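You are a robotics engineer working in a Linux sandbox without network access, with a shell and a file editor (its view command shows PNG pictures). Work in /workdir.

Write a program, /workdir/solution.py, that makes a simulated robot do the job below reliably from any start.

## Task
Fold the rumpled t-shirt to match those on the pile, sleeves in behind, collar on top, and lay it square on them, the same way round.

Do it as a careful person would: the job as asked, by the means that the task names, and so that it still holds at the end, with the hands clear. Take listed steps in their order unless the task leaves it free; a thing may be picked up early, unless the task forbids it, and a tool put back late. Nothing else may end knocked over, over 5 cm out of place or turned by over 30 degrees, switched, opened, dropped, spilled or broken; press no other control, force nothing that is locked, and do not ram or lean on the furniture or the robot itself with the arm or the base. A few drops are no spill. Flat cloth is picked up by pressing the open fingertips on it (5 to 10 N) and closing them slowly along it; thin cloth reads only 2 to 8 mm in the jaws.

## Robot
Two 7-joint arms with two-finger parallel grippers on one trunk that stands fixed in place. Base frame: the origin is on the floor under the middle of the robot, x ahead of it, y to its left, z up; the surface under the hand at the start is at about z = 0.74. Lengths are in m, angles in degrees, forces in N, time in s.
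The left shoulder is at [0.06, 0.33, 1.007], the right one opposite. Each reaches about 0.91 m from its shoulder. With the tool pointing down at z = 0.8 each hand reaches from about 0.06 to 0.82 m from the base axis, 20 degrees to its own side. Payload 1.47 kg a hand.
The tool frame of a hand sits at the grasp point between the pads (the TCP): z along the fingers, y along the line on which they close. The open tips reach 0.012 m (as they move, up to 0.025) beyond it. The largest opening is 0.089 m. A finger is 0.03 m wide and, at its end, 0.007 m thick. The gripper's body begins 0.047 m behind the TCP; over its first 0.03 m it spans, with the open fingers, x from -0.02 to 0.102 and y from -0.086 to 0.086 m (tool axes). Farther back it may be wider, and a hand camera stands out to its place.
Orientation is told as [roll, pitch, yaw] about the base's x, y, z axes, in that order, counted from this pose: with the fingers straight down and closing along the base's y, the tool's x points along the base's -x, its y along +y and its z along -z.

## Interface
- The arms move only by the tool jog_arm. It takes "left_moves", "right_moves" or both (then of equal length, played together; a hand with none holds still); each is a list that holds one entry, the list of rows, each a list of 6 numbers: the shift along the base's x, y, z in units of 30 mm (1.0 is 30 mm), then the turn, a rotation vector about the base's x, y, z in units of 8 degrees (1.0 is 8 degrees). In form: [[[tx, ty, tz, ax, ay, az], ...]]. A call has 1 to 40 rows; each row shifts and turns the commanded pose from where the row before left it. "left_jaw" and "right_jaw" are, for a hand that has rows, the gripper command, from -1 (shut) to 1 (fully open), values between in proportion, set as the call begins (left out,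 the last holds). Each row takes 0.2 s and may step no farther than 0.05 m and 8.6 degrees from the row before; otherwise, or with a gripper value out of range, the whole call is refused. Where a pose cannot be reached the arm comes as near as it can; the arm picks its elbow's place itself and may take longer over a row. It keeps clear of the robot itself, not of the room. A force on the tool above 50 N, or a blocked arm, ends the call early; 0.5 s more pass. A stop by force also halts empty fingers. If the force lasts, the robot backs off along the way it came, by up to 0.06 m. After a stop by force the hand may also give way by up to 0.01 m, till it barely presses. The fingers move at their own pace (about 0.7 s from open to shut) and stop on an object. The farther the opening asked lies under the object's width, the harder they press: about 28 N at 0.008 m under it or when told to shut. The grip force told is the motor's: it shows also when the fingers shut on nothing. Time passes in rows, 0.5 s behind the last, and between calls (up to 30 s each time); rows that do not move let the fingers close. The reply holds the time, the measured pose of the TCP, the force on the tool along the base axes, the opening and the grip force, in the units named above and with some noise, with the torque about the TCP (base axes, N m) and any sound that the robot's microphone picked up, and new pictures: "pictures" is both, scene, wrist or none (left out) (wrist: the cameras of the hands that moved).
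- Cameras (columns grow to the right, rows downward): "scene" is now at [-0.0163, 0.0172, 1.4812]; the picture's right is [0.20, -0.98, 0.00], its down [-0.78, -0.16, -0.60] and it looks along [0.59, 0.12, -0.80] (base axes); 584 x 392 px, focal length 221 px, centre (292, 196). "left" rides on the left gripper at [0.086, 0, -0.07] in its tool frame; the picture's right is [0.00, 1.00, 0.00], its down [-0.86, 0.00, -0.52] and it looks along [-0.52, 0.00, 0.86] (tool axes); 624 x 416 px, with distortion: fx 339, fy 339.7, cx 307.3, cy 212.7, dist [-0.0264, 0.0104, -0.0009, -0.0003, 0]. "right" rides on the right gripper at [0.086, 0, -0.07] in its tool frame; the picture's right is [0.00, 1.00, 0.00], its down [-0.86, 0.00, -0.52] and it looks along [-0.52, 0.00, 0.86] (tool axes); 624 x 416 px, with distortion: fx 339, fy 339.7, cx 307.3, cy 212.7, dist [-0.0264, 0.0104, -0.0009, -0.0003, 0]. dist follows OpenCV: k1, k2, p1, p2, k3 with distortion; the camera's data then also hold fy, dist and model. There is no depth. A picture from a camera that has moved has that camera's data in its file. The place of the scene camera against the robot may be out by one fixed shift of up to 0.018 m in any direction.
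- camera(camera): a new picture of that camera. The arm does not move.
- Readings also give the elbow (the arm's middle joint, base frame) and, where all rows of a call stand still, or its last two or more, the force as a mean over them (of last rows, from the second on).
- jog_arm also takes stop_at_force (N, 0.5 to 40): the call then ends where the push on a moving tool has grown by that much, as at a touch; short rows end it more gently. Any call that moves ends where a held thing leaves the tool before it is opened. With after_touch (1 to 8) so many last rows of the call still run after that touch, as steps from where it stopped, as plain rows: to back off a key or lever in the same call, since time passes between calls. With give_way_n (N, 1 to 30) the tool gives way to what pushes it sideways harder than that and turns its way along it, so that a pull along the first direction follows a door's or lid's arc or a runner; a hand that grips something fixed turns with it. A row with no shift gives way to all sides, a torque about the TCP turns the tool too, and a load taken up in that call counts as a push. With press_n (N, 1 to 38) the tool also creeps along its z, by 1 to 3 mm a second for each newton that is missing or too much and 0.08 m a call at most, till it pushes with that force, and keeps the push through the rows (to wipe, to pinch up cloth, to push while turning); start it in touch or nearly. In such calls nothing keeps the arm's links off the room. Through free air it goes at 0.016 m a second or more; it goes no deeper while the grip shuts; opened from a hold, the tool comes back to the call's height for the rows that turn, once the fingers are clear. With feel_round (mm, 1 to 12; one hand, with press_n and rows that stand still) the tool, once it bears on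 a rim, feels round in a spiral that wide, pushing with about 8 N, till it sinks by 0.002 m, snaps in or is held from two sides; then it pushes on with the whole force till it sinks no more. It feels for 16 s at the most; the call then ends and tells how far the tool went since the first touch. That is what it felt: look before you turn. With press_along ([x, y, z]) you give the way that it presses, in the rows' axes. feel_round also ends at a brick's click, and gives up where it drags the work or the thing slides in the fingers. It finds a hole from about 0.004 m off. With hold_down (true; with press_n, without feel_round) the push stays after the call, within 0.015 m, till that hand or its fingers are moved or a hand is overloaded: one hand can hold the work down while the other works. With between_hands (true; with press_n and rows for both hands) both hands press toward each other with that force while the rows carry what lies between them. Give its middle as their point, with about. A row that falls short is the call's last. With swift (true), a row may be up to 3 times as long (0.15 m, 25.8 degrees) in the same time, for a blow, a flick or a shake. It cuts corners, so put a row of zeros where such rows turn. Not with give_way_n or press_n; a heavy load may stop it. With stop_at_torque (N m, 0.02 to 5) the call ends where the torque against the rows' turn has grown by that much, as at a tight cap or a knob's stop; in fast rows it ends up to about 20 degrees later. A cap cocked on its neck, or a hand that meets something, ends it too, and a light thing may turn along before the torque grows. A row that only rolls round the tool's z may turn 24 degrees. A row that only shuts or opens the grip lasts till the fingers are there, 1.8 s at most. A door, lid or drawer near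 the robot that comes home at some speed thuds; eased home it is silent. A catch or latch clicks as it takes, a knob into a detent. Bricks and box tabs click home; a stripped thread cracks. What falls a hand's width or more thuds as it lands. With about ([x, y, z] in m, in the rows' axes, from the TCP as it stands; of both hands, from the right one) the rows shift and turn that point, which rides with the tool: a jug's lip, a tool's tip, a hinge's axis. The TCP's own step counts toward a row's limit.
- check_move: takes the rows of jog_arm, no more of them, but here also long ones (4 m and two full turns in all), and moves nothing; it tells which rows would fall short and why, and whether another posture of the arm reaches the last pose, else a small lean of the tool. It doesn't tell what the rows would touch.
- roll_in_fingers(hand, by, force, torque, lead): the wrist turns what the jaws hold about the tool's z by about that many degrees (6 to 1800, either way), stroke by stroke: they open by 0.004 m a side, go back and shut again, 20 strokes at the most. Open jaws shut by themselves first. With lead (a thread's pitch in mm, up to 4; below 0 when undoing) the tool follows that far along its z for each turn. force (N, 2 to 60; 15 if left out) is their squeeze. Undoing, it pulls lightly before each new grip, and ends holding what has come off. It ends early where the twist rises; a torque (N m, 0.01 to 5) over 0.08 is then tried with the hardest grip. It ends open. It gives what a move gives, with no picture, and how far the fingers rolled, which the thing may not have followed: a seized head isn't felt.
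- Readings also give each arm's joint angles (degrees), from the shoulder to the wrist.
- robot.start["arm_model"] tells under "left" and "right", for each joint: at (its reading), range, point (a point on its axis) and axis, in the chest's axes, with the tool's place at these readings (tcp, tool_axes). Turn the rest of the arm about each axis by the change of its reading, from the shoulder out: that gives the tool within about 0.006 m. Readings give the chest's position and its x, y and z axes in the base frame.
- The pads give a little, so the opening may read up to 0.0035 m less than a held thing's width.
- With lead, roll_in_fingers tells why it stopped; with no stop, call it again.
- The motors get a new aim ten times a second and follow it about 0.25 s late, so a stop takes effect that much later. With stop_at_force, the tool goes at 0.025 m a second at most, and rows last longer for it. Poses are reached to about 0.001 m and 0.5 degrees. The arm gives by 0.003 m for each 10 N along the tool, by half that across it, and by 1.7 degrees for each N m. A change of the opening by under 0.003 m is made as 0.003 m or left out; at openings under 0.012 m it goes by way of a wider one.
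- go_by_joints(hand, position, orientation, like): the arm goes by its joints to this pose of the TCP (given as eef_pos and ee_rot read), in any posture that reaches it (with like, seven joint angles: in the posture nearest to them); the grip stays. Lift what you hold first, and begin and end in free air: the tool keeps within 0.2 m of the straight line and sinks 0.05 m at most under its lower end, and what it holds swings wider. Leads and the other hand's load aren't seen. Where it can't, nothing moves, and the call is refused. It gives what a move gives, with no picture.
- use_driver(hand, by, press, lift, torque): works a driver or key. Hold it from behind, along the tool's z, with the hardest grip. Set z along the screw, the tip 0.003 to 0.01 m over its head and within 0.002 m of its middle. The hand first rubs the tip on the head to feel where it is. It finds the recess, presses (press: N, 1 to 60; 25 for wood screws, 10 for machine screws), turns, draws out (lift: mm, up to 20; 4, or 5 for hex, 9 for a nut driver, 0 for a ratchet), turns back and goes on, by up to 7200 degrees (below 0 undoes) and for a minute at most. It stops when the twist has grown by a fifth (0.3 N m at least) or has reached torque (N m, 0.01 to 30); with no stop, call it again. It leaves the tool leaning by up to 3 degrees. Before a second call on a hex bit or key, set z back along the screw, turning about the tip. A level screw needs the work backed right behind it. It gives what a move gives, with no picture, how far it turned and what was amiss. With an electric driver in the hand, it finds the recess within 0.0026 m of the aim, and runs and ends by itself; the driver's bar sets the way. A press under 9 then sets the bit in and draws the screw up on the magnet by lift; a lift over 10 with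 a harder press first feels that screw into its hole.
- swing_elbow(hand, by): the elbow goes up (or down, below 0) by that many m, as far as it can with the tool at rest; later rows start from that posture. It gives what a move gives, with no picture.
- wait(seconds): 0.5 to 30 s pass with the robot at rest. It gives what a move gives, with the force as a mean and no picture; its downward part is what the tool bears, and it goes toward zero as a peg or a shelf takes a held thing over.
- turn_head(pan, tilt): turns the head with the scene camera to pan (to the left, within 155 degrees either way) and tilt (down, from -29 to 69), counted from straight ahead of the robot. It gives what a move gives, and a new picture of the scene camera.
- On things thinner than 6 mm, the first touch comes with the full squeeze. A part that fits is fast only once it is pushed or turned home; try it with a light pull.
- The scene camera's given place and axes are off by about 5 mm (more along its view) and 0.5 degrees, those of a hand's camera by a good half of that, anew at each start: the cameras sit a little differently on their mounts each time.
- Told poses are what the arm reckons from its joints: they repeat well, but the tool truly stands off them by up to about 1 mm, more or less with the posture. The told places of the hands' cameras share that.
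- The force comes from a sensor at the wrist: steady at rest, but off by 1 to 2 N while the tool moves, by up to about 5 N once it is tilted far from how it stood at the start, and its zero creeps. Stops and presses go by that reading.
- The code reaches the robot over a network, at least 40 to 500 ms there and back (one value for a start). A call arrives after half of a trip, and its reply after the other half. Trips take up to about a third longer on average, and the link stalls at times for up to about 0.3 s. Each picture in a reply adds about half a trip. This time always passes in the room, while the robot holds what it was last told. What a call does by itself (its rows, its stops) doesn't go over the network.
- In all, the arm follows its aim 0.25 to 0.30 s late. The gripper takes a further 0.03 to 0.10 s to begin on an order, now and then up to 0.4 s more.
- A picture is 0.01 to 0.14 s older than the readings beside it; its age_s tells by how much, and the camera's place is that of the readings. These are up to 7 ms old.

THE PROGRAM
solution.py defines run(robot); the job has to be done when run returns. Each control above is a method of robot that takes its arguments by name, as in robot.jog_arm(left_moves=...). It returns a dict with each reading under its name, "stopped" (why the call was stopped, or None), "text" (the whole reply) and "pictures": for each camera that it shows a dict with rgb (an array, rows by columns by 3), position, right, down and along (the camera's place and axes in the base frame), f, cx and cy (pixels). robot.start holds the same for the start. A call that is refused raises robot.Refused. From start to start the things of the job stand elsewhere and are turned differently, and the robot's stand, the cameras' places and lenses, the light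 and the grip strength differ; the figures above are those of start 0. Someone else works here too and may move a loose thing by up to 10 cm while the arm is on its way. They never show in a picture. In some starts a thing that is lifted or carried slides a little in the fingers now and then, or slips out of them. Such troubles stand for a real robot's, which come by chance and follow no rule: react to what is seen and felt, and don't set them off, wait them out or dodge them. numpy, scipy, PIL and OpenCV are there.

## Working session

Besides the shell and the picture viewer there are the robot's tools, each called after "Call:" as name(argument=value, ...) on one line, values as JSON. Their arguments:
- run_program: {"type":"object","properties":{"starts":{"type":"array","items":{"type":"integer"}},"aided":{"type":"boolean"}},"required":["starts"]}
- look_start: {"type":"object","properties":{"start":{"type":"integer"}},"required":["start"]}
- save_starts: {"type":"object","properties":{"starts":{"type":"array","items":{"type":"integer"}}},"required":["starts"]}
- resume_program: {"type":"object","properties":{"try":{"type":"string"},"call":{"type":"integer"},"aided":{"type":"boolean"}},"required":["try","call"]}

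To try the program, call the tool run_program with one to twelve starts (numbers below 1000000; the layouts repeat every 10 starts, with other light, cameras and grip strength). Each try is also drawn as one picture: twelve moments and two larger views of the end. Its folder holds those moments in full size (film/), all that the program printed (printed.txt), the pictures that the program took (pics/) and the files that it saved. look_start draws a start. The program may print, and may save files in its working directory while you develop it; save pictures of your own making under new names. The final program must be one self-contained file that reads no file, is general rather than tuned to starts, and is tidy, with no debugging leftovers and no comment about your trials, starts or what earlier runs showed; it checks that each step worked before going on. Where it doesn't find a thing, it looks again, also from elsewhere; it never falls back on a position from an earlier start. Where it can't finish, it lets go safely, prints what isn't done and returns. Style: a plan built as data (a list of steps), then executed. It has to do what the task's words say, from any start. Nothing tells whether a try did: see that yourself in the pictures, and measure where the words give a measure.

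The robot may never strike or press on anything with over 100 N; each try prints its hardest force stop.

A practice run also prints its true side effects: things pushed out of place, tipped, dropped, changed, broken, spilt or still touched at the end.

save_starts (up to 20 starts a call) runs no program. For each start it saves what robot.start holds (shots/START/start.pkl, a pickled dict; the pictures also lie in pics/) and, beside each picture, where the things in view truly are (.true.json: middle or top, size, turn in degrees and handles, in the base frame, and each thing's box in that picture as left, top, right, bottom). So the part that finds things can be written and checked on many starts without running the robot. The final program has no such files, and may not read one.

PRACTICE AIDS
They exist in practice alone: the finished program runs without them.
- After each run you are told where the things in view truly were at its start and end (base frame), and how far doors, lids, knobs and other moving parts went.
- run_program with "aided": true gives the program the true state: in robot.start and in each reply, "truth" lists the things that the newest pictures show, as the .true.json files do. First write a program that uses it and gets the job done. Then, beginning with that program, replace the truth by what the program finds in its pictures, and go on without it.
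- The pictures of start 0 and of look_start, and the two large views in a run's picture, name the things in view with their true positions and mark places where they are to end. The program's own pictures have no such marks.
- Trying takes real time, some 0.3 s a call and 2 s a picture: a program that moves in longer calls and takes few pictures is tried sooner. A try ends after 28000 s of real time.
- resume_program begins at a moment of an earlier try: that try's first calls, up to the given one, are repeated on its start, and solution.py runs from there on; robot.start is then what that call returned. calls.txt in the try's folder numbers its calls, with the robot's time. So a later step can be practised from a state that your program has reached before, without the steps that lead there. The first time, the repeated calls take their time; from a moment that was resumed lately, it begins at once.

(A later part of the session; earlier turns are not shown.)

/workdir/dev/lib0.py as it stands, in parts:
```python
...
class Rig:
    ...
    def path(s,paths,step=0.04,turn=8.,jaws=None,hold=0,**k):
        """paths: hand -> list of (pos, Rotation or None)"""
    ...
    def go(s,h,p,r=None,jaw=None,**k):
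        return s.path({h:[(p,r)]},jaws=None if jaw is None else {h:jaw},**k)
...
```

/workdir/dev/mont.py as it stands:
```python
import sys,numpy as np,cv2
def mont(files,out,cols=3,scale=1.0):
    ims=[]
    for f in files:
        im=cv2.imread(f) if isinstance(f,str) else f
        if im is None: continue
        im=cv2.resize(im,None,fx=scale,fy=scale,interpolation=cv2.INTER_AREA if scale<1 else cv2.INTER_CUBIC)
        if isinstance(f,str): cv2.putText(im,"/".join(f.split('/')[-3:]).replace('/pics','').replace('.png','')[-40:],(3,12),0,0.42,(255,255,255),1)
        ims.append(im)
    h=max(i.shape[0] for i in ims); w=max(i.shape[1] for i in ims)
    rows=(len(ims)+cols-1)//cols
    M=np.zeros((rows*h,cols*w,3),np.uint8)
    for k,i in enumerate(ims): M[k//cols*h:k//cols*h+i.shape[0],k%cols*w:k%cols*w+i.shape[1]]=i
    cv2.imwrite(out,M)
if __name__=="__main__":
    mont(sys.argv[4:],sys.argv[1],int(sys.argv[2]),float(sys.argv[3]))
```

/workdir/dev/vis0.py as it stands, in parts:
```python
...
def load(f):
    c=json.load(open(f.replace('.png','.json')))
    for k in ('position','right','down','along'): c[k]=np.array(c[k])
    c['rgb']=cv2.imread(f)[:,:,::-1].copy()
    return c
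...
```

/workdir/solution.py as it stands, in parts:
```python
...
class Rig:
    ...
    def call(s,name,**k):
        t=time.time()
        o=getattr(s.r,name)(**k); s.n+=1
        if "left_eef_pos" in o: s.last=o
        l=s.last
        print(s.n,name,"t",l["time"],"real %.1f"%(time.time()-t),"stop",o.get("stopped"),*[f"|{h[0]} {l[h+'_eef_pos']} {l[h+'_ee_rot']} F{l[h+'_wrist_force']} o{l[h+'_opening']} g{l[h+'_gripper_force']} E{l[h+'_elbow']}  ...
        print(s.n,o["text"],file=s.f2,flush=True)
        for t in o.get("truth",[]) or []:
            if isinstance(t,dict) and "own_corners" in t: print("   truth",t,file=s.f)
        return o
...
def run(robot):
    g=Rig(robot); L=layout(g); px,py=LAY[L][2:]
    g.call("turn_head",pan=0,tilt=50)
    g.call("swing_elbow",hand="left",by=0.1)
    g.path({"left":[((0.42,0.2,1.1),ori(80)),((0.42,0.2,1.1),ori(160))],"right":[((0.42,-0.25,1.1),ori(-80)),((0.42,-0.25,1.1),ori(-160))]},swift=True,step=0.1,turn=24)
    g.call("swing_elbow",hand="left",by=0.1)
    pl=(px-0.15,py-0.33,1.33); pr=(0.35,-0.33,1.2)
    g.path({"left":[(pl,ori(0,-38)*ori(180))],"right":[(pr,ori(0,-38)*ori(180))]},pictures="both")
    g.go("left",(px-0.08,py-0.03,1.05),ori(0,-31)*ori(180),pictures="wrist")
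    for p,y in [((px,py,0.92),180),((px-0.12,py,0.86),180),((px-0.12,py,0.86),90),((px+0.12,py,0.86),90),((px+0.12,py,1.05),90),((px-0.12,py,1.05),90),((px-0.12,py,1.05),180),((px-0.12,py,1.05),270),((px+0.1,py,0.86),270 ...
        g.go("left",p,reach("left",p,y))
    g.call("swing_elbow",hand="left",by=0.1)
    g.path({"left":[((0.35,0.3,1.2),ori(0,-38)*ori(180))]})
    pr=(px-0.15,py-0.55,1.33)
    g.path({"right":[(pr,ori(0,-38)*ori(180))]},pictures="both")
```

View /tmp/m.png

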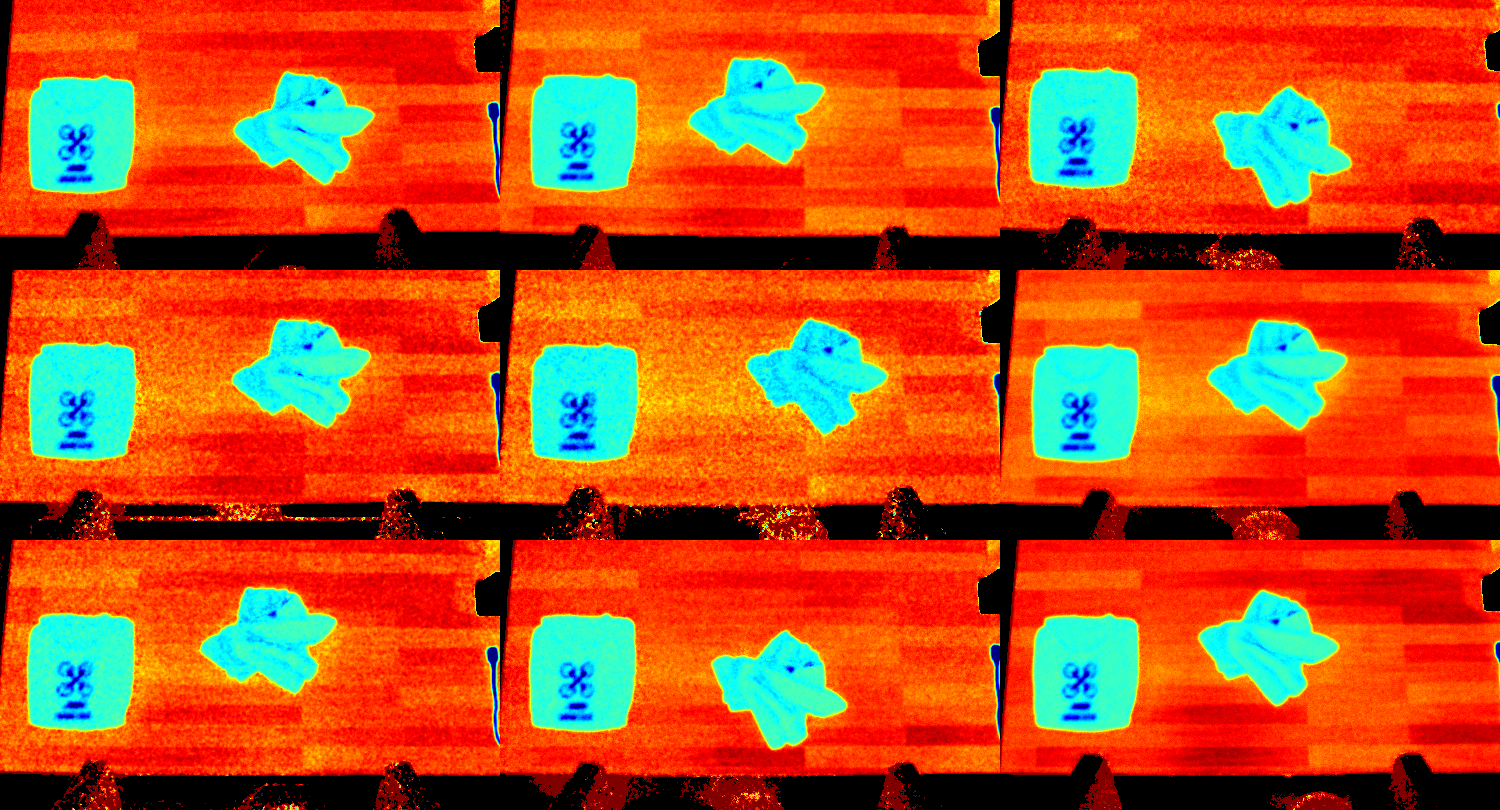

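```bash
cd /workdir/dev; cat > a_core.py <<'EOF'
import math

import cv2
import numpy as np
from scipy import ndimage
from scipy.spatial.transform import Rotation

HANDS = ("left", "right")
SIDE = {"left": 1, "right": -1}
TABLE = 0.74                # height of the table top
JAW_SPAN = 0.089
TOOL_DOWN = np.diag([-1.0, 1.0, -1.0])
WRIST_BACK, WRIST_ASIDE = 0.247, 0.076   # where the wrist's middle lies from the TCP
ARM_SPAN = 0.632            # shoulder to wrist, a little short of a straight arm
RES = 0.002                 # cell of the table map
MAP_X, MAP_Y = 1.1, 0.9     # its far left corner
MAP_SHAPE = (500, 750)


class Trouble(Exception):
    """A step did not work out."""


# ---------------------------------------------------------------- geometry

def unit(v):
    return np.asarray(v, float) / max(np.linalg.norm(v), 1e-9)


def heading(v):
    return math.degrees(math.atan2(v[1], v[0]))


def toward(degrees):
    return np.array([math.cos(math.radians(degrees)), math.sin(math.radians(degrees))])


def pose(xy, z, yaw, lean=(0, 0)):
    """A hand's pose: place, turn about the fingers, and the way and angle by which they lean."""
    return np.array([xy[0], xy[1], z, yaw, lean[0], lean[1]], float)


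def rotation(p):
    return Rotation.from_rotvec([p[5], -p[4], 0], degrees=True) * Rotation.from_euler("z", p[3], degrees=True)


def jaw(width):
    return float(np.clip(2 * width / JAW_SPAN - 1, -1, 1))


class Arm:
    """Kinematics of one arm, to tell what it reaches and where its elbow will go."""

    def __init__(self, hand, start):
        model, chest = start["arm_model"][hand], np.array(start["chest position"])
        self.hand = hand
        self.at = np.radians(model["at"])
        self.points = np.array(model["point"]) + chest
        self.axes = np.array([unit(a) for a in model["axis"]])
        self.tcp = np.array(model["tcp"]) + chest
        self.tool = np.array(model["tool_axes"]).T
        self.range = np.radians(model["range"])
        self.shoulder = self.points[0]

    def forward(self, q):
        turn, shift, points, axes = np.eye(3), np.zeros(3), [], []
        for point, axis, angle in zip(self.points, self.axes, q - self.at):
            points.append(turn @ point + shift)
            axes.append(turn @ axis)
            step = cv2.Rodrigues(axes[-1] * angle)[0]
            turn, shift = step @ turn, step @ (shift - points[-1]) + points[-1]
        return turn @ self.tcp + shift, turn @ self.tool, np.array(points), np.array(axes)

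    def follow(self, q, p, elbow_y=None, rounds=3):
        """The joints that reach pose p from q by the least change, or with the elbow drawn to elbow_y."""
        want = rotation(p).as_matrix() @ TOOL_DOWN
        for _ in range(rounds):
            tcp, tool, points, axes = self.forward(q)
            error = np.r_[p[:3] - tcp, cv2.Rodrigues(want @ tool.T)[0].ravel()]
            jac = np.r_[np.cross(axes, tcp - points).T, axes.T]
            inverse = jac.T @ np.linalg.inv(jac @ jac.T + 1e-4 * np.eye(6))
            step = inverse @ error
            if elbow_y is not None:
                pull = np.cross(axes, points[3] - points)[:, 1] * (np.arange(7) < 3)
                step += (np.eye(7) - inverse @ jac) @ pull * 25 * (elbow_y - points[3, 1])
            q = q + step * min(1, 0.3 / max(np.abs(step).max(), 1e-9))
        return q

    def posture(self, p, elbow_y):
        bearing = math.radians(heading(p[:2] - self.shoulder[:2]))
        side = SIDE[self.hand]
        q = np.array([-side * bearing, -0.4, 0, 1.9, 0, 1.3, side * (math.radians(p[3] - 180) - bearing)])
        return self.follow(self.follow(q, p, rounds=15), p, elbow_y, rounds=60)

    def reaches(self, p):
        fingers = rotation(p).apply([0, 0, -1.0])
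        wrist = p[:3] - WRIST_BACK * fingers - self.shoulder
        along = wrist @ fingers
        return math.hypot(along, np.linalg.norm(wrist - along * fingers) - WRIST_ASIDE) < ARM_SPAN

    def leaning(self, xy, z, yaw, least=0):
        """The pose at that place, leaning outward no more than the reach demands."""
        out = unit(np.asarray(xy) - self.shoulder[:2])
        for angle in range(least, 76, 3):
            p = pose(xy, z, yaw, out * angle)
            if self.reaches(p):
                break
        return p

    def yaw_for(self, closing, near=180):
        """The yaw nearest to `near` at which the fingers close along that heading."""
        return near + (closing - 90 - near + 90) % 180 - 90

    def pinch_pose(self, xy, closing, near=180, width=0.045):
        """Pose with both fingertips level on the table at xy, closing about along that heading, or None."""
        out = np.asarray(xy) - self.shoulder[:2]
        options = [(abs(off) + angle * 0.7, off, angle) for off in range(-80, 81, 10) for angle in range(0, 46, 5)]
        for _, off, angle in sorted(options):
            yaw = self.yaw_for(closing + off, near)
            way = toward(yaw) * np.sign(toward(yaw) @ out)
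            sin, cos = math.sin(math.radians(angle)), math.cos(math.radians(angle))
            tip = 0.025 - 0.013 * (width / JAW_SPAN) ** 3
            p = pose(xy - way * (0.02 * sin - 0.008 * (angle > 0) * cos), TABLE + tip * cos + 0.009 * sin, yaw, way * angle)
            if self.reaches(p) and self.reaches(p + [0, 0, 0.06, 0, 0, 0]):
                return p
        return None


# ---------------------------------------------------------------- seeing

def to_cell(xy):
    xy = np.asarray(xy, float)
    return np.stack([(MAP_Y - xy[..., 1]) / RES, (MAP_X - xy[..., 0]) / RES], -1)


def to_place(cell):
    cell = np.asarray(cell, float)
    return np.stack([MAP_X - cell[..., 1] * RES, MAP_Y - cell[..., 0] * RES], -1)


GRID = to_place(np.dstack(np.meshgrid(np.arange(MAP_SHAPE[1]), np.arange(MAP_SHAPE[0]))))


def project(camera, points):
    d = points - camera["position"]
    depth = np.maximum(d @ camera["along"], 1e-3)
    x, y = np.clip(d @ camera["right"] / depth, -3, 3), np.clip(d @ camera["down"] / depth, -3, 3)
    k1, k2, p1, p2, k3 = camera.get("dist", np.zeros(5))
    r = x * x + y * y
    grow = 1 + r * (k1 + r * (k2 + r * k3))
    x, y = x * grow + 2 * p1 * x * y + p2 * (r + 2 * x * x), y * grow + p1 * (r + 2 * y * y) + 2 * p2 * x * y
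    return (camera["f"] * x + camera["cx"]).astype(np.float32), (camera.get("fy", camera["f"]) * y + camera["cy"]).astype(np.float32)


def disc(radius):
    n = 2 * int(round(radius / RES)) + 1
    return cv2.getStructuringElement(cv2.MORPH_ELLIPSE, (n, n))


def grown(mask, by):
    return (cv2.dilate if by > 0 else cv2.erode)(mask.astype(np.uint8), disc(abs(by))) > 0


def blobs(mask, least):
    """The connected parts of a mask that have at least that area, largest first."""
    labels, count = ndimage.label(mask)
    sizes = np.bincount(labels.ravel())[1:] * RES ** 2
    return [labels == i + 1 for i in np.argsort(-sizes) if sizes[i] >= least]


def area(mask):
    return mask.sum() * RES ** 2


def outline(mask):
    contours = cv2.findContours(mask.astype(np.uint8), cv2.RETR_EXTERNAL, cv2.CHAIN_APPROX_NONE)[0]
    return to_place(max(contours, key=len)[:, 0])


class View:
    """One picture, mapped on the level plane at height z and sorted into wood, cloth and print."""

    def __init__(self, camera, z=TABLE + 0.005):
        self.camera = camera
        picture = cv2.GaussianBlur(camera["rgb"], (0, 0), 0.7).astype(np.float32) + 1
        r, g, b = np.moveaxis(picture, 2, 0)
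        hue = (g - b) / np.maximum(r - b, 1)
        warm = (r > 1.1 * g) & (g > 1.25 * b) & (g > 35)
        wooden = warm & (hue > np.percentile(hue[warm], 85) - 0.1) if warm.sum() > 500 else np.ones_like(warm)
        picture *= np.array([165, 125, 75], np.float32) / np.median(picture[wooden], 0)
        u, v = project(camera, np.dstack([GRID, np.full(MAP_SHAPE, z)]))
        self.rgb = cv2.remap(picture, u, v, cv2.INTER_LINEAR)
        r, g, b = np.moveaxis(self.rgb, 2, 0)
        self.seen = r > 0
        self.hue = (g - b) / np.maximum(r - b, 1)
        vivid = (r - b > 0.3 * r) & (r > 45)
        self.wood = vivid & (self.hue >= 0.45) & (self.hue < 0.72)
        orange = vivid & (self.hue < 0.45) & (self.hue > 0.2)
        orange = grown(grown(orange, -0.004), 0.006) & orange
        blue = self.seen & (g - b < 0.22 * (r - b) + 2) & (r < 1.75 * g) & (r > 0.95 * g) & (g > 30) & (r > 1.1 * g)
        self.cloth = ndimage.binary_fill_holes(orange | (blue & grown(grown(orange, 0.016), -0.016))) & ~grown(grown(self.wood, -0.004), 0.004)
        self.print = self.cloth & (g - b < 0.22 * (r - b) + 2) & (g > 30)


class Bench:
    """The table's front edge, the wall, the pile and the free room beside it."""

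    def __init__(self, views):
        wood = np.any([grown(grown(v.wood | v.cloth, -0.008), 0.008) for v in views], 0)
        top = blobs(wood, 0.2)
        cloths = blobs(views[0].cloth, 0.012)
        if not top or not cloths:
            raise Trouble("the table with the shirts is not in view")
        top = top[0]
        self.pile_mask = max(cloths, key=lambda m: area(m) / cv2.contourArea(cv2.convexHull(outline(m).astype(np.float32))) + 20 * area(m & views[0].print))
        pile = GRID[self.pile_mask]
        self.pile_at = pile.mean(0)
        self.left = pile[:, 1].min()
        columns = top[:, (GRID[0, :, 1] < self.left) & (GRID[0, :, 1] > self.left - 0.6)]
        self.front = np.median([GRID[c, 0, 0].min() for c in columns.T if c.any()])
        rows = top[np.abs(GRID[:, 0, 0] - self.pile_at[0]) < 0.1]
        self.wall = np.median([GRID[0, r, 1].max() for r in rows if r.any()])
        strip = (GRID[..., 0] > self.front + 0.04) & (GRID[..., 0] < self.front + 0.45) & (GRID[..., 1] < self.left - 0.05)
        clutter = strip & np.all([~grown(v.wood | grown(v.cloth, 0.01), 0.002) for v in views], 0)
        self.right = max([GRID[m][:, 1].max() for m in blobs(clutter, 2e-4)], default=self.left - 0.75)
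        self.middle = (self.left + self.right) / 2


# ---------------------------------------------------------------- moving

class Hands:
    """Both arms: paths, looks and pinches."""

    def __init__(self, robot):
        self.robot = robot
        self.now = robot.start
        self.arm = {h: Arm(h, robot.start) for h in HANDS}

    def call(self, name, **arguments):
        try:
            reply = getattr(self.robot, name)(**arguments)
        except self.robot.Refused as refusal:
            raise Trouble(f"{name} was refused: {refusal}") from None
        self.now = {**self.now, **reply}
        return reply

    def pose(self, hand):
        turn = Rotation.from_euler("xyz", self.now[hand + "_ee_rot"], degrees=True)
        fingers = turn.apply([0, 0, -1.0])
        lean = unit(fingers[:2]) * math.degrees(math.acos(np.clip(-fingers[2], -1, 1)))
        yaw = (rotation(pose((0, 0), 0, 0, lean)).inv() * turn).as_rotvec(degrees=True)[2]
        place, joints = self.now[hand + "_eef_pos"], self.now[hand + "_joint angles"]
        rough = 180 + heading(np.array(place[:2]) - self.arm[hand].shoulder[:2]) + SIDE[hand] * joints[6]
        return pose(place, place[2], rough + (yaw - rough + 180) % 360 - 180, lean)

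    def opening(self, hand):
        return self.now[hand + "_opening"]

    def move(self, paths, jaws=None, speed=0.24, rest=0, **options):
        """Play each hand's list of poses together; speed is in m/s."""
        swift = speed > 0.25
        stride, twist = speed * 0.2, min(speed / 0.25, 3) * 8.3 if swift else 8.3
        steps = {h: [self.pose(h)] for h in paths}
        for goals in zip(*paths.values()):
            legs = {h: goal - steps[h][-1] for h, goal in zip(paths, goals)}
            count = max(1, *(math.ceil(max(np.linalg.norm(d[:3]) / stride, (abs(d[3]) * 1.05 + np.linalg.norm(d[4:])) / twist) - 0.01) for d in legs.values()))
            for h, d in legs.items():
                steps[h] += [steps[h][-1] + d * (i + 1) / count for i in range(count)]
        rows = {h: [[*((b - a)[:3] / 0.03).tolist(), *((rotation(b) * rotation(a).inv()).as_rotvec(degrees=True) / 8).tolist()]
                    for a, b in zip(s, s[1:])] + [[0.0] * 6] * rest for h, s in steps.items()}
        total = len(next(iter(rows.values())))
        pictures = options.pop("pictures", "none")
        if swift:
            options["swift"] = True
        for first in range(0, total, 40):
            reply = self.call("jog_arm", **{h + "_moves": [r[first:first + 40]] for h, r in rows.items()},
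                              **{h + "_jaw": jaw(w) for h, w in (jaws or {}).items()},
                              pictures=pictures if first + 40 >= total else "none", **options)
            if reply["stopped"]:
                break
        return reply

    def stay(self, hands, rows, jaws=None, **options):
        return self.call("jog_arm", **{h + "_moves": [[[0.0] * 6] * rows] for h in hands},
                         **{h + "_jaw": jaw(w) for h, w in (jaws or {}).items()}, **options)

    def go_by_joints(self, hand, p, elbow_y):
        like = np.degrees(self.arm[hand].posture(p, elbow_y))
        return self.call("go_by_joints", hand=hand, position=p[:3].tolist(),
                         orientation=rotation(p).as_euler("xyz", degrees=True).tolist(), like=like.tolist())

    def pinch(self, poses, width=0.045, clear=0.1, force=6):
        """Press the open fingertips on the cloth and close them along it; tells which hands hold some."""
        up = np.array([0, 0, 1.0, 0, 0, 0])
        self.move({h: [p + up * (clear + 0.04) if self.arm[h].reaches(p + up * (clear + 0.04)) else p + up * 0.06] for h, p in poses.items()}, {h: width for h in poses}, speed=0.5)
        self.move({h: [p + up * 0.05, p + up * 0.01] for h, p in poses.items()})
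        self.stay(poses, 3, press_n=force, press_along=[0, 0, -1])
        self.stay(poses, 3, {h: 0 for h in poses}, press_n=force, press_along=[0, 0, -1])
        return [h for h in poses if self.opening(h) > 0.0008]
EOF
cat > dbg.py <<'EOF'

# ---- development only
import time, pickle, os
_LOG = open("log.txt", "w")
def log(*a):
    print(*a, file=_LOG, flush=True)
_call = Hands.call
_N = [0]
def _logged(self, name, **k):
    t = time.time(); o = _call(self, name, **k); _N[0] += 1; l = self.now
    log(_N[0], name, "t", l["time"], "real %.1f" % (time.time() - t), "stop", o.get("stopped"),
        *[f"|{h[0]} {l[h+'_eef_pos']} {l[h+'_ee_rot']} F{l[h+'_wrist_force']} o{l[h+'_opening']} g{l[h+'_gripper_force']} E{l[h+'_elbow']} J{l[h+'_joint angles']}" for h in HANDS])
    extra = [x for x in o["text"].split("\n") if ":" not in x[:28] and not x.startswith(("stopped", "left joints allow", "right joints allow"))]
    if extra: log("   text", extra)
    for t in o.get("truth", []) or []:
        if "own_corners" in t: log("   truth", {a: t[a] for a in t if a not in ("name", "box")})
    for c, p in (o.get("pictures") or {}).items():
        cv2.imwrite(f"c{_N[0]:03d}_{c}.png", p["rgb"][:, :, ::-1])
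        pickle.dump({a: b for a, b in p.items() if a != "rgb"}, open(f"c{_N[0]:03d}_{c}.pkl", "wb"))
    return o
Hands.call = _logged
def true_shirt(hands):
    t = [t for t in hands.now.get("truth", []) or [] if "own_corners" in t]
    return t[0] if t else None
EOF
cat > ld.py <<'EOF'
import pickle,cv2,numpy as np,json,os
def ld(f):
    if os.path.exists(f.replace('.png','.pkl')): c=pickle.load(open(f.replace('.png','.pkl'),'rb'))
    else:
        c=json.load(open(f.replace('.png','.json')))
        for k in ('position','right','down','along'): c[k]=np.array(c[k])
    c['rgb']=cv2.imread(f)[:,:,::-1].copy()
    return c
EOF
python3 - <<'EOF'
from a_core import *
from ld import ld
import glob,pickle,time
for d in sorted(glob.glob('../runs/005_*')):
    cs=[ld(f) for f in sorted(glob.glob(d+'/pics/*_left.png'))+sorted(glob.glob(d+'/pics/*_right.png'))]
    cs=[c for c in cs if c['position'][2]>1.38]
    if len(cs)<2: continue
    t=time.time(); vs=[View(c) for c in cs]; b=Bench(vs)
    print(d[-8:],np.round([b.front,b.wall,b.left,b.right,*b.pile_at],3),round(time.time()-t,2))
st=pickle.load(open('../shots/0/start.pkl','rb'))
for h,y in (('left',0.2),('right',-0.2),('left',0.05)):
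    A=Arm(h,st); p=pose((0.3,y),1.33,180,(38,0)); q=A.posture(p,0.27*SIDE[h]); t,R,P,_=A.forward(q); print(np.degrees(q).round(),t.round(3),P[3].round(3),A.pinch_pose(np.array([0.82,y]),0))
EOF
```

```text
5_start0 [ 0.346  0.69   0.414 -0.328  0.558  0.525] 0.11
5_start1 [ 0.394  0.786  0.51  -0.224  0.608  0.62 ] 0.1
_start15 [ 0.302  0.542  0.26  -0.486  0.515  0.373] 0.1
_start19 [ 0.196  0.538  0.258 -0.476  0.412  0.371] 0.1
5_start2 [ 0.248  0.686  0.408 -0.334  0.46   0.52 ] 0.1
5_start3 [ 0.246  0.584  0.306 -0.43   0.459  0.417] 0.1
5_start4 [ 0.348  0.688  0.412 -0.33   0.557  0.522] 0.1
5_start5 [ 0.296  0.54   0.264 -0.47   0.506  0.373] 0.1
5_start7 [ 0.294  0.784  0.508 -0.228  0.507  0.619] 0.11
5_start9 [ 0.2    0.534  0.258 -0.484  0.417  0.369] 0.1
[-12. -54.  18. 106.  12.  88.   7.] [0.3  0.2  1.33] [-0.14   0.27   1.219] [  0.8184641    0.20266025   0.76469537 120.          15.
 -25.98076211]
[-12. -54.  18. 106.  12.  88.   7.] [ 0.3  -0.2   1.33] [-0.14  -0.27   1.219] [ 8.18464102e-01 -2.02660254e-01  7.64695372e-01  2.40000000e+02
  1.50000000e+01  2.59807621e+01]
[-10. -42.  38.  92.   7.  88.  30.] [0.3  0.05 1.33] [-0.096  0.27   1.253] [ 8.16636302e-01  5.58260964e-02  7.63648944e-01  1.20000000e+02
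  2.00000000e+01 -3.46410162e+01]
```

```bash
cd /workdir/dev; cat > p4.py <<'EOF'

UP = np.array([0, 0, 1.0, 0, 0, 0])

class Job:
    def __init__(self, robot):
        self.hands = Hands(robot); self.bench = None

    def look_poses(self):
        x, y = (self.bench.front + 0.06, self.bench.middle) if self.bench else (0.36, 0.03)
        return {h: pose((x, y + SIDE[h] * 0.17), 1.3, 180, (38, 0)) for h in HANDS}

    def survey(self):
        H = self.hands
        for h in HANDS:
            p = self.look_poses()[h]
            H.go_by_joints(h, p, SIDE[h] * 0.25)
        self.bench = Bench([View(H.call("camera", camera=h)["pictures"][h]) for h in HANDS])
        b = self.bench
        log("bench", np.round([b.front, b.wall, b.left, b.right], 3))
        H.call("turn_head", pan=0, tilt=45)

    def look(self):
        H = self.hands; P = self.look_poses()
        o = H.move({h: [P[h]] for h in HANDS}, {h: JAW_SPAN for h in HANDS}, speed=0.6, rest=2, pictures="wrist")
        self.views = [View(o["pictures"][h]) for h in HANDS]
        m = self.views[0].cloth & self.views[1].cloth & ~grown(self.bench.pile_mask, 0.01)
        self.mask = blobs(m, 0.01)[0]
        if abs(H.now["left_elbow"][1] - 0.25) > 0.05:
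            H.go_by_joints("left", P["left"], 0.25)
        log("area", area(self.mask))

    def inset(self, xy, by=0.02):
        near = self.mask & (np.linalg.norm(GRID - xy, axis=2) < 0.05)
        return xy + unit(GRID[near].mean(0) - xy) * by

    def spread(self, a, b, way, shake):
        H = self.hands; B = self.bench
        if a[1] < b[1]: a, b = b, a
        line = heading(a - b)
        P = {h: H.arm[h].pinch_pose(xy, line + 90, 180 + heading(xy - H.arm[h].shoulder[:2]) + SIDE[h] * 40) for h, xy in zip(HANDS, (a, b))}
        log("spread", a, b, P)
        got = H.pinch(P)
        if len(got) < 2: log("MISSED", got)
        yaw = {h: H.arm[h].yaw_for(0, P[h][3] + 90 - line) for h in HANDS}
        d = np.linalg.norm(a - b); high = TABLE + 0.5
        near = max(B.front + 0.03, 0.28)
        x0, x1 = (near, min(near + 0.52, 0.84)) if way > 0 else (0.74, max(B.front + 0.03, 0.25))
        at = lambda x, z, d: {h: H.arm[h].leaning((x, B.middle + SIDE[h] * d / 2), z, yaw[h]) for h in HANDS}
        xs = min(max(x0, 0.36), 0.55)
        T = at(xs, high, d)
        H.move({h: [H.arm[h].leaning(P[h][:2], TABLE + 0.15, P[h][3]), T[h]] for h in HANDS}, speed=0.4)
        T = at(xs, high, 0.68)
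        H.move({h: [T[h]] for h in HANDS}, stop_at_force=4, pictures="scene")
        d = np.linalg.norm(H.pose("left")[:3] - H.pose("right")[:3]) - 0.012
        log("span", d)
        if shake:
            seq = [at(xs, high, d)] + [at(xs, high - 0.14, d), at(xs, high + 0.02, d)] * 2 if shake == 1 else [at(xs, high, d)] + [at(xs + 0.13, high, d), at(xs - 0.01, high, d)] * 2
            H.move({h: [s[h] for s in seq] for h in HANDS}, speed=0.74, rest=1, pictures="scene")
        seq = [at(x0, high, d), at((x0 + x1) / 2 - way * 0.02, TABLE + 0.27, d), at(x1 - way * 0.04, TABLE + 0.05, d), at(x1, TABLE + 0.04, d)]
        H.move({h: [s[h] for s in seq] for h in HANDS}, pictures="scene")
        self.held = [H.pose(h)[:2] for h in HANDS]
        T = at(x1, TABLE + 0.16, d + 0.04)
        H.move({h: [seq[-1][h]] * 2 + [T[h]] for h in HANDS}, {h: 0.06 for h in HANDS})
        return d

def run(robot):
    J = Job(robot); J.survey()
    sig = int(round(robot.start["left_eef_pos"][0] * 1e4))
    way = 1 if J.bench.front > 0.32 else (-1 if J.bench.front < 0.27 else (1 if sig % 2 else -1))
    shake = (sig // 2) % 3
    log("variant", way, shake)
    J.look()
    o = outline(J.mask)[::3]
    D = np.linalg.norm(o[:, None] - o[None], axis=2); i, j = np.unravel_index(D.argmax(), D.shape)
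    a, b = o[i], o[j]
    for it in range(3):
        try:
            J.spread(J.inset(a), J.inset(b), way, shake)
        except Exception as e:
            log("ERR", repr(e)); return
        J.look()
        o = outline(J.mask); o = o[o[:, 0] > J.bench.front + 0.005]
        A, Bp = o[np.argmax(o[:, 1] + 0.4 * way * o[:, 0])], o[np.argmax(-o[:, 1] + 0.4 * way * o[:, 0])]
        C = o[np.argmax(-way * o[:, 0])]
        a, b = (A, C) if np.linalg.norm(A - C) > np.linalg.norm(Bp - C) else (Bp, C)
EOF
cat a_core.py dbg.py p4.py > ../solution.py
```

```text
(no output)
```

Call:
run_program(starts=[0,1,2,3,4,5,6,7,8,9,12,13], aided=true)

```text
start 0: the program ran to its end; ended at 124 s after 37 calls; force stops 0; side effects: none; picture: runs/006_start0/film.png
truly, at the start (base frame, m): rumpled orange t-shirt middle [0.573, 0.05, 0.766], its own corners (two of the hem, then the upper outer ends) [[0.518, 0.026, 0.746], [0.544, 0.074, 0.742], [0.583, 0.017, 0.741], [0.57, 0.196, 0.747]], the middle of its top edge [0.612, 0.089, 0.742], 20% lying open; red plug middle [0.598, -0.35, 0.746], turned -90.0 degrees
truly, at the end (base frame, m): rumpled orange t-shirt middle [0.79, 0.0, 0.749], its own corners (two of the hem, then the upper outer ends) [[0.565, 0.013, 0.744], [0.791, -0.183, 0.743], [0.721, -0.171, 0.741], [0.825, 0.282, 0.746]], the middle of its top edge [0.736, 0.098, 0.746], 47% lying open

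start 1: the program ran to its end; ended at 102 s after 34 calls; force stops 0; side effects: none; picture: runs/006_start1/film.png
truly, at the start (base frame, m): rumpled orange t-shirt middle [0.662, 0.251, 0.766], its own corners (two of the hem, then the upper outer ends) [[0.611, 0.22, 0.746], [0.63, 0.27, 0.742], [0.677, 0.22, 0.741], [0.637, 0.395, 0.747]], the middle of its top edge [0.695, 0.295, 0.742], 20% lying open
truly, at the end (base frame, m): rumpled orange t-shirt middle [0.729, 0.106, 0.746], its own corners (two of the hem, then the upper outer ends) [[0.871, 0.351, 0.77], [0.648, 0.334, 0.742], [0.494, 0.002, 0.744], [0.764, -0.009, 0.748]], the middle of its top edge [0.75, -0.114, 0.745], 75% lying open

start 2: the program ran to its end; ended at 116 s after 39 calls; force stops 0; side effects: none; picture: runs/006_start2/film.png
truly, at the start (base frame, m): rumpled orange t-shirt middle [0.518, 0.03, 0.766], its own corners (two of the hem, then the upper outer ends) [[0.46, 0.019, 0.746], [0.494, 0.059, 0.742], [0.521, -0.004, 0.741], [0.545, 0.174, 0.747]], the middle of its top edge [0.565, 0.06, 0.742], 20% lying open; red plug middle [0.498, -0.35, 0.746], turned -90.0 degrees; folded orange t-shirt middle [0.454, 0.507, 0.771], turned -89.0 degrees; folded orange t-shirt middle [0.463, 0.512, 0.75], turned -91.0 degrees
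truly, at the end (base frame, m): rumpled orange t-shirt middle [0.346, -0.024, 0.748], its own corners (two of the hem, then the upper outer ends) [[0.545, 0.015, 0.747], [0.285, -0.138, 0.741], [0.462, -0.203, 0.741], [0.254, 0.256, 0.742]], the middle of its top edge [0.431, 0.06, 0.746], 48% lying open

start 3: the program ran to its end; ended at 103 s after 36 calls; force stops 0; side effects: none; picture: runs/006_start3/film.png
truly, at the start (base frame, m): rumpled orange t-shirt middle [0.525, 0.011, 0.766], its own corners (two of the hem, then the upper outer ends) [[0.471, -0.014, 0.746], [0.495, 0.034, 0.742], [0.536, -0.022, 0.741], [0.517, 0.157, 0.747]], the middle of its top edge [0.563, 0.051, 0.742], 21% lying open; folded orange t-shirt middle [0.454, 0.407, 0.771], turned -89.0 degrees; red plug middle [0.498, -0.45, 0.746], turned -90.0 degrees; folded orange t-shirt middle [0.463, 0.412, 0.75], turned -91.0 degrees
truly, at the end (base frame, m): rumpled orange t-shirt middle [0.346, -0.114, 0.75], its own corners (two of the hem, then the upper outer ends) [[0.545, -0.07, 0.752], [0.287, -0.219, 0.741], [0.423, -0.307, 0.742], [0.279, 0.16, 0.756]], the middle of its top edge [0.433, -0.035, 0.746], 45% lying open

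start 4: the program ran to its end; ended at 76 s after 27 calls; force stops 0; side effects: none; picture: runs/006_start4/film.png
truly, at the start (base frame, m): rumpled orange t-shirt middle [0.633, 0.122, 0.766], its own corners (two of the hem, then the upper outer ends) [[0.581, 0.092, 0.746], [0.601, 0.142, 0.742], [0.647, 0.09, 0.741], [0.613, 0.267, 0.747]], the middle of its top edge [0.667, 0.165, 0.742], 20% lying open; red plug middle [0.598, -0.35, 0.746], turned -90.0 degrees; folded orange t-shirt middle [0.554, 0.507, 0.771], turned -89.0 degrees
truly, at the end (base frame, m): rumpled orange t-shirt middle [0.561, 0.233, 0.753], its own corners (two of the hem, then the upper outer ends) [[0.842, 0.271, 0.754], [0.56, 0.327, 0.755], [0.413, 0.11, 0.743], [0.502, 0.31, 0.747]], the middle of its top edge [0.38, 0.313, 0.747], 38% lying open

start 5: the program ran to its end; ended at 128 s after 39 calls; force stops 0; side effects: none; picture: runs/006_start5/film.png
truly, at the start (base frame, m): rumpled orange t-shirt middle [0.476, -0.044, 0.766], its own corners (two of the hem, then the upper outer ends) [[0.417, -0.043, 0.746], [0.459, -0.011, 0.742], [0.472, -0.079, 0.741], [0.534, 0.09, 0.747]], the middle of its top edge [0.528, -0.025, 0.742], 20% lying open; folded orange t-shirt middle [0.504, 0.357, 0.771], turned -89.0 degrees
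truly, at the end (base frame, m): rumpled orange t-shirt middle [0.787, -0.157, 0.75], its own corners (two of the hem, then the upper outer ends) [[0.589, -0.12, 0.746], [0.821, -0.278, 0.742], [0.672, -0.334, 0.743], [0.885, 0.122, 0.748]], the middle of its top edge [0.701, -0.065, 0.747], 46% lying open

start 6: the program ran to its end; ended at 98 s after 38 calls; force stops 0; side effects: none; picture: runs/006_start6/film.png
truly, at the start (base frame, m): rumpled orange t-shirt middle [0.624, 0.22, 0.766], its own corners (two of the hem, then the upper outer ends) [[0.583, 0.176, 0.746], [0.588, 0.23, 0.742], [0.646, 0.193, 0.741], [0.563, 0.353, 0.747]], the middle of its top edge [0.645, 0.271, 0.742], 20% lying open; folded orange t-shirt middle [0.555, 0.607, 0.771], turned -89.0 degrees; folded orange t-shirt middle [0.563, 0.612, 0.75], turned -91.0 degrees; red plug middle [0.598, -0.25, 0.746], turned -90.0 degrees
truly, at the end (base frame, m): rumpled orange t-shirt middle [0.735, 0.096, 0.745], its own corners (two of the hem, then the upper outer ends) [[0.851, 0.317, 0.775], [0.603, 0.325, 0.742], [0.507, -0.034, 0.747], [0.739, -0.002, 0.751]], the middle of its top edge [0.776, -0.123, 0.742], 74% lying open

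start 7: the program ran to its end; ended at 66 s after 25 calls; force stops 0; side effects: none; picture: runs/006_start7/film.png
truly, at the start (base frame, m): rumpled orange t-shirt middle [0.564, 0.233, 0.766], its own corners (two of the hem, then the upper outer ends) [[0.506, 0.22, 0.746], [0.54, 0.261, 0.742], [0.568, 0.198, 0.741], [0.59, 0.376, 0.747]], the middle of its top edge [0.61, 0.263, 0.742], 20% lying open; red plug middle [0.548, -0.25, 0.746], turned -90.0 degrees
truly, at the end (base frame, m): rumpled orange t-shirt middle [0.679, 0.144, 0.745], its own corners (two of the hem, then the upper outer ends) [[0.893, -0.058, 0.751], [0.565, -0.111, 0.742], [0.398, 0.186, 0.747], [0.856, 0.347, 0.765]], the middle of its top edge [0.622, 0.343, 0.742], 90% lying open

start 8: the program ran to its end; ended at 92 s after 38 calls; force stops 0; side effects: none; picture: runs/006_start8/film.png
truly, at the start (base frame, m): rumpled orange t-shirt middle [0.574, 0.21, 0.766], its own corners (two of the hem, then the upper outer ends) [[0.532, 0.168, 0.746], [0.539, 0.222, 0.742], [0.596, 0.183, 0.741], [0.519, 0.345, 0.747]], the middle of its top edge [0.597, 0.26, 0.742], 21% lying open; red plug middle [0.548, -0.25, 0.746], turned -90.0 degrees; folded orange t-shirt middle [0.505, 0.607, 0.771], turned -89.0 degrees; folded orange t-shirt middle [0.513, 0.612, 0.75], turned -91.0 degrees
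truly, at the end (base frame, m): rumpled orange t-shirt middle [0.383, 0.075, 0.749], its own corners (two of the hem, then the upper outer ends) [[0.557, 0.105, 0.742], [0.336, -0.01, 0.742], [0.501, -0.109, 0.744], [0.306, 0.362, 0.749]], the middle of its top edge [0.484, 0.162, 0.754], 47% lying open

start 9: the program crashed; ended at 95 s after 35 calls; force stops 0; side effects: none; picture: runs/006_start9/film.png
truly, at the start (base frame, m): rumpled orange t-shirt middle [0.473, -0.092, 0.766], its own corners (two of the hem, then the upper outer ends) [[0.42, -0.121, 0.746], [0.442, -0.071, 0.742], [0.486, -0.125, 0.741], [0.457, 0.053, 0.747]], the middle of its top edge [0.508, -0.051, 0.742], 20% lying open; folded orange t-shirt middle [0.404, 0.357, 0.771], turned -89.0 degrees; red plug middle [0.448, -0.5, 0.746], turned -90.0 degrees; folded orange t-shirt middle [0.413, 0.362, 0.75], turned -91.0 degrees
truly, at the end (base frame, m): rumpled orange t-shirt middle [0.321, -0.114, 0.748], its own corners (two of the hem, then the upper outer ends) [[0.53, -0.124, 0.743], [0.305, -0.349, 0.743], [0.432, -0.273, 0.745], [0.297, 0.175, 0.743]], the middle of its top edge [0.358, 0.005, 0.745], 49% lying open; red plug middle [0.448, -0.5, 0.746], turned -90.0 degrees; folded orange t-shirt middle [0.404, 0.357, 0.771], turned -89.0 degrees
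Traceback (most recent call last):
  File "solution.py", line 404, in run
    J.look()
    ~~~~~~^^
  File "solution.py", line 350, in look
    self.mask = blobs(m, 0.01)[0]
                ~~~~~~~~~~~~~~^^^
IndexError: list index out of range

start 12: the program ran to its end; ended at 102 s after 39 calls; force stops 0; side effects: none; picture: runs/006_start12/film.png
truly, at the start (base frame, m): rumpled orange t-shirt middle [0.518, 0.03, 0.766], its own corners (two of the hem, then the upper outer ends) [[0.46, 0.018, 0.746], [0.494, 0.059, 0.742], [0.521, -0.004, 0.741], [0.545, 0.174, 0.747]], the middle of its top edge [0.565, 0.06, 0.742], 20% lying open; red plug middle [0.498, -0.35, 0.746], turned -90.0 degrees; folded orange t-shirt middle [0.455, 0.507, 0.771], turned -89.0 degrees; folded orange t-shirt middle [0.463, 0.512, 0.75], turned -91.0 degrees
truly, at the end (base frame, m): rumpled orange t-shirt middle [0.34, -0.007, 0.748], its own corners (two of the hem, then the upper outer ends) [[0.54, 0.035, 0.742], [0.313, -0.179, 0.742], [0.434, -0.211, 0.745], [0.265, 0.29, 0.755]], the middle of its top edge [0.435, 0.069, 0.748], 50% lying open

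start 13: the program crashed; ended at 43 s after 16 calls; force stops 0; side effects: none; picture: runs/006_start13/film.png
truly, at the start (base frame, m): rumpled orange t-shirt middle [0.525, 0.011, 0.766], its own corners (two of the hem, then the upper outer ends) [[0.471, -0.014, 0.746], [0.495, 0.034, 0.742], [0.536, -0.022, 0.741], [0.517, 0.157, 0.747]], the middle of its top edge [0.563, 0.051, 0.742], 21% lying open; red plug middle [0.498, -0.45, 0.746], turned -90.0 degrees; folded orange t-shirt middle [0.455, 0.407, 0.771], turned -89.0 degrees; folded orange t-shirt middle [0.463, 0.412, 0.75], turned -91.0 degrees
truly, at the end (base frame, m): rumpled orange t-shirt middle [0.343, -0.115, 0.748], its own corners (two of the hem, then the upper outer ends) [[0.529, -0.05, 0.743], [0.39, -0.32, 0.747], [0.434, -0.31, 0.75], [0.265, 0.179, 0.757]], the middle of its top edge [0.435, -0.031, 0.748], 50% lying open; folded orange t-shirt middle [0.455, 0.407, 0.771], turned -89.0 degrees; folded orange t-shirt middle [0.463, 0.412, 0.75], turned -91.0 degrees
Traceback (most recent call last):
  File "solution.py", line 404, in run
    J.look()
    ~~~~~~^^
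  File "solution.py", line 350, in look
    self.mask = blobs(m, 0.01)[0]
                ~~~~~~~~~~~~~~^^^
IndexError: list index out of range
```

```bash
cd /workdir/runs; for d in 006_*; do echo $d real $(grep -o 'real [0-9.]*' $d/log.txt | awk '{s+=$2} END {print s}') $(grep -E '^(variant|span|area|MISSED|ERR)' $d/log.txt | cut -c1-12 | tr '\n' ' '); grep 'stop stopped' $d/log.txt | grep -v 'as much as was asked' | cut -c1-130; done
```

```text
006_start0 real 835.9 variant 1 1 area 0.03518 span 0.48290 area 0.08579 span 0.40100 area 0.10479 span 0.43770 area 0.08585
006_start1 real 734.9 variant 1 0 area 0.03545 span 0.45660 area 0.09206 span 0.39730 area 0.10764 span 0.40991 area 0.13709
006_start12 real 856.6 variant -1 2 area 0.03574 span 0.47890 area 0.08424 span 0.38560 area 0.07173 span 0.47950 area 0.08432
006_start13 real 364 variant -1 0 area 0.03500 span 0.47290
15 jog_arm t 40.2 real 24.7 stop stopped in row 5 (left hand): the arm was blocked (forearm on something outside); the commanded p
16 jog_arm t 42.8 real 4.8 stop stopped in row 2 (left hand): the arm was blocked (forearm on something outside); the commanded po
006_start2 real 861.5 variant -1 2 area 0.03658 span 0.48820 area 0.08939 span 0.39250 area 0.07803 span 0.47450 area 0.08335
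006_start3 real 823.2 variant -1 0 area 0.03448 span 0.47060 area 0.08375 span 0.37970 area 0.05784 span 0.44760 area 0.07519
006_start4 real 670.4 variant 1 1 area 0.03538 span 0.48490 area 0.08931 span 0.41740 area 0.06579 ERR TypeErro
006_start5 real 870.1 variant 1 2 area 0.03388 span 0.45810 area 0.08634 span 0.40560 area 0.11031 span 0.47510 area 0.08345
006_start6 real 755.5 variant 1 1 area 0.03582 span 0.47120 area 0.09882 span 0.40530 area 0.11630 span 0.42600 area 0.13698
006_start7 real 600.6 variant 1 0 area 0.03375 span 0.45000 area 0.08216 span 0.41000 area 0.16525 ERR TypeErro
006_start8 real 855.2 variant -1 2 area 0.03544 span 0.45680 area 0.08537 span 0.37940 area 0.09058 span 0.48910 area 0.07914
006_start9 real 747.9 variant -1 0 area 0.03678 span 0.49270 area 0.08847 span 0.39550 area 0.06926 span 0.46490
34 jog_arm t 93.1 real 10.7 stop stopped in row 5 (left hand): the arm was blocked (forearm on something outside); the commanded p
35 jog_arm t 95.0 real 3.0 stop stopped in row 2 (left hand): the arm was blocked (forearm on something outside); the commanded po
```

```bash
cd /workdir/dev; cat > looks.py <<'EOF'
import sys,glob,re,ast
from a_core import *
from ld import ld
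from mont import mont
def truths(d):
    T={};n=0
    for l in open(d+'/log.txt'):
        if l[0].isdigit(): n=int(l.split()[0])
        if l.startswith('   truth'): T[n]=ast.literal_eval(l[9:])
    return T
def lookpics(d):
    out=[]
    for f in sorted(glob.glob(d+'/c*_left.png')):
        g=f.replace('_left','_right')
        if os.path.exists(g):
            c=ld(f)
            if c['position'][2]>1.2: out.append((int(re.search(r'c(\d+)_left',f).group(1)),c,ld(g)))
    return out
import os
def tile(d,n,cl,cr,T,half=(0.36,0.4),scale=1.0,ctr=None):
    v=View(cl); im=np.clip(v.rgb[:,:,::-1]*1.1,0,255).astype(np.uint8).copy()
    t=T.get(n)
    if t:
        for k,p in enumerate(t['own_corners']+[t['neck']]):
            q=to_cell(p[:2]).astype(int); cv2.circle(im,tuple(map(int,q)),4,[(0,255,0),(0,255,0),(255,255,0),(255,255,0),(255,255,255)][k],-1 if k%2==0 else 1)
    if ctr is None: ctr=(cl['position'][0]+0.22,(cl['position'][1]+cr['position'][1])/2)
    q=to_cell(ctr).astype(int); a,b=int(half[0]/RES),int(half[1]/RES)
    im=cv2.copyMakeBorder(im,200,200,200,200,0)[q[1]-a+200:q[1]+a+200,q[0]-b+200:q[0]+b+200].copy()
    im=cv2.resize(im,None,fx=scale,fy=scale,interpolation=cv2.INTER_AREA)
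    cv2.putText(im,d.split('start')[-1]+' c%d'%n,(3,14),0,0.5,(255,255,255),1)
    return im
if __name__=="__main__":
    cols=int(sys.argv[1]); scale=float(sys.argv[2]); sl=eval('slice(%s)'%sys.argv[3]); ims=[]
    for d in sys.argv[4:]:
        T=truths(d); row=[tile(d,n,a,b,T,scale=scale) for n,a,b in lookpics(d)[sl]]
        per=len(range(100)[sl]) if len(range(100)[sl])<20 else len(row)
        ims+=row+[np.zeros((8,8,3),np.uint8)]*(per-len(row))
    mont(ims,'/tmp/m.png',cols)
EOF
python3 looks.py 6 0.8 1,4 ../runs/006_start{0,1,2,3,4,5,6,7,8,9}
```

```text
(no output)
```

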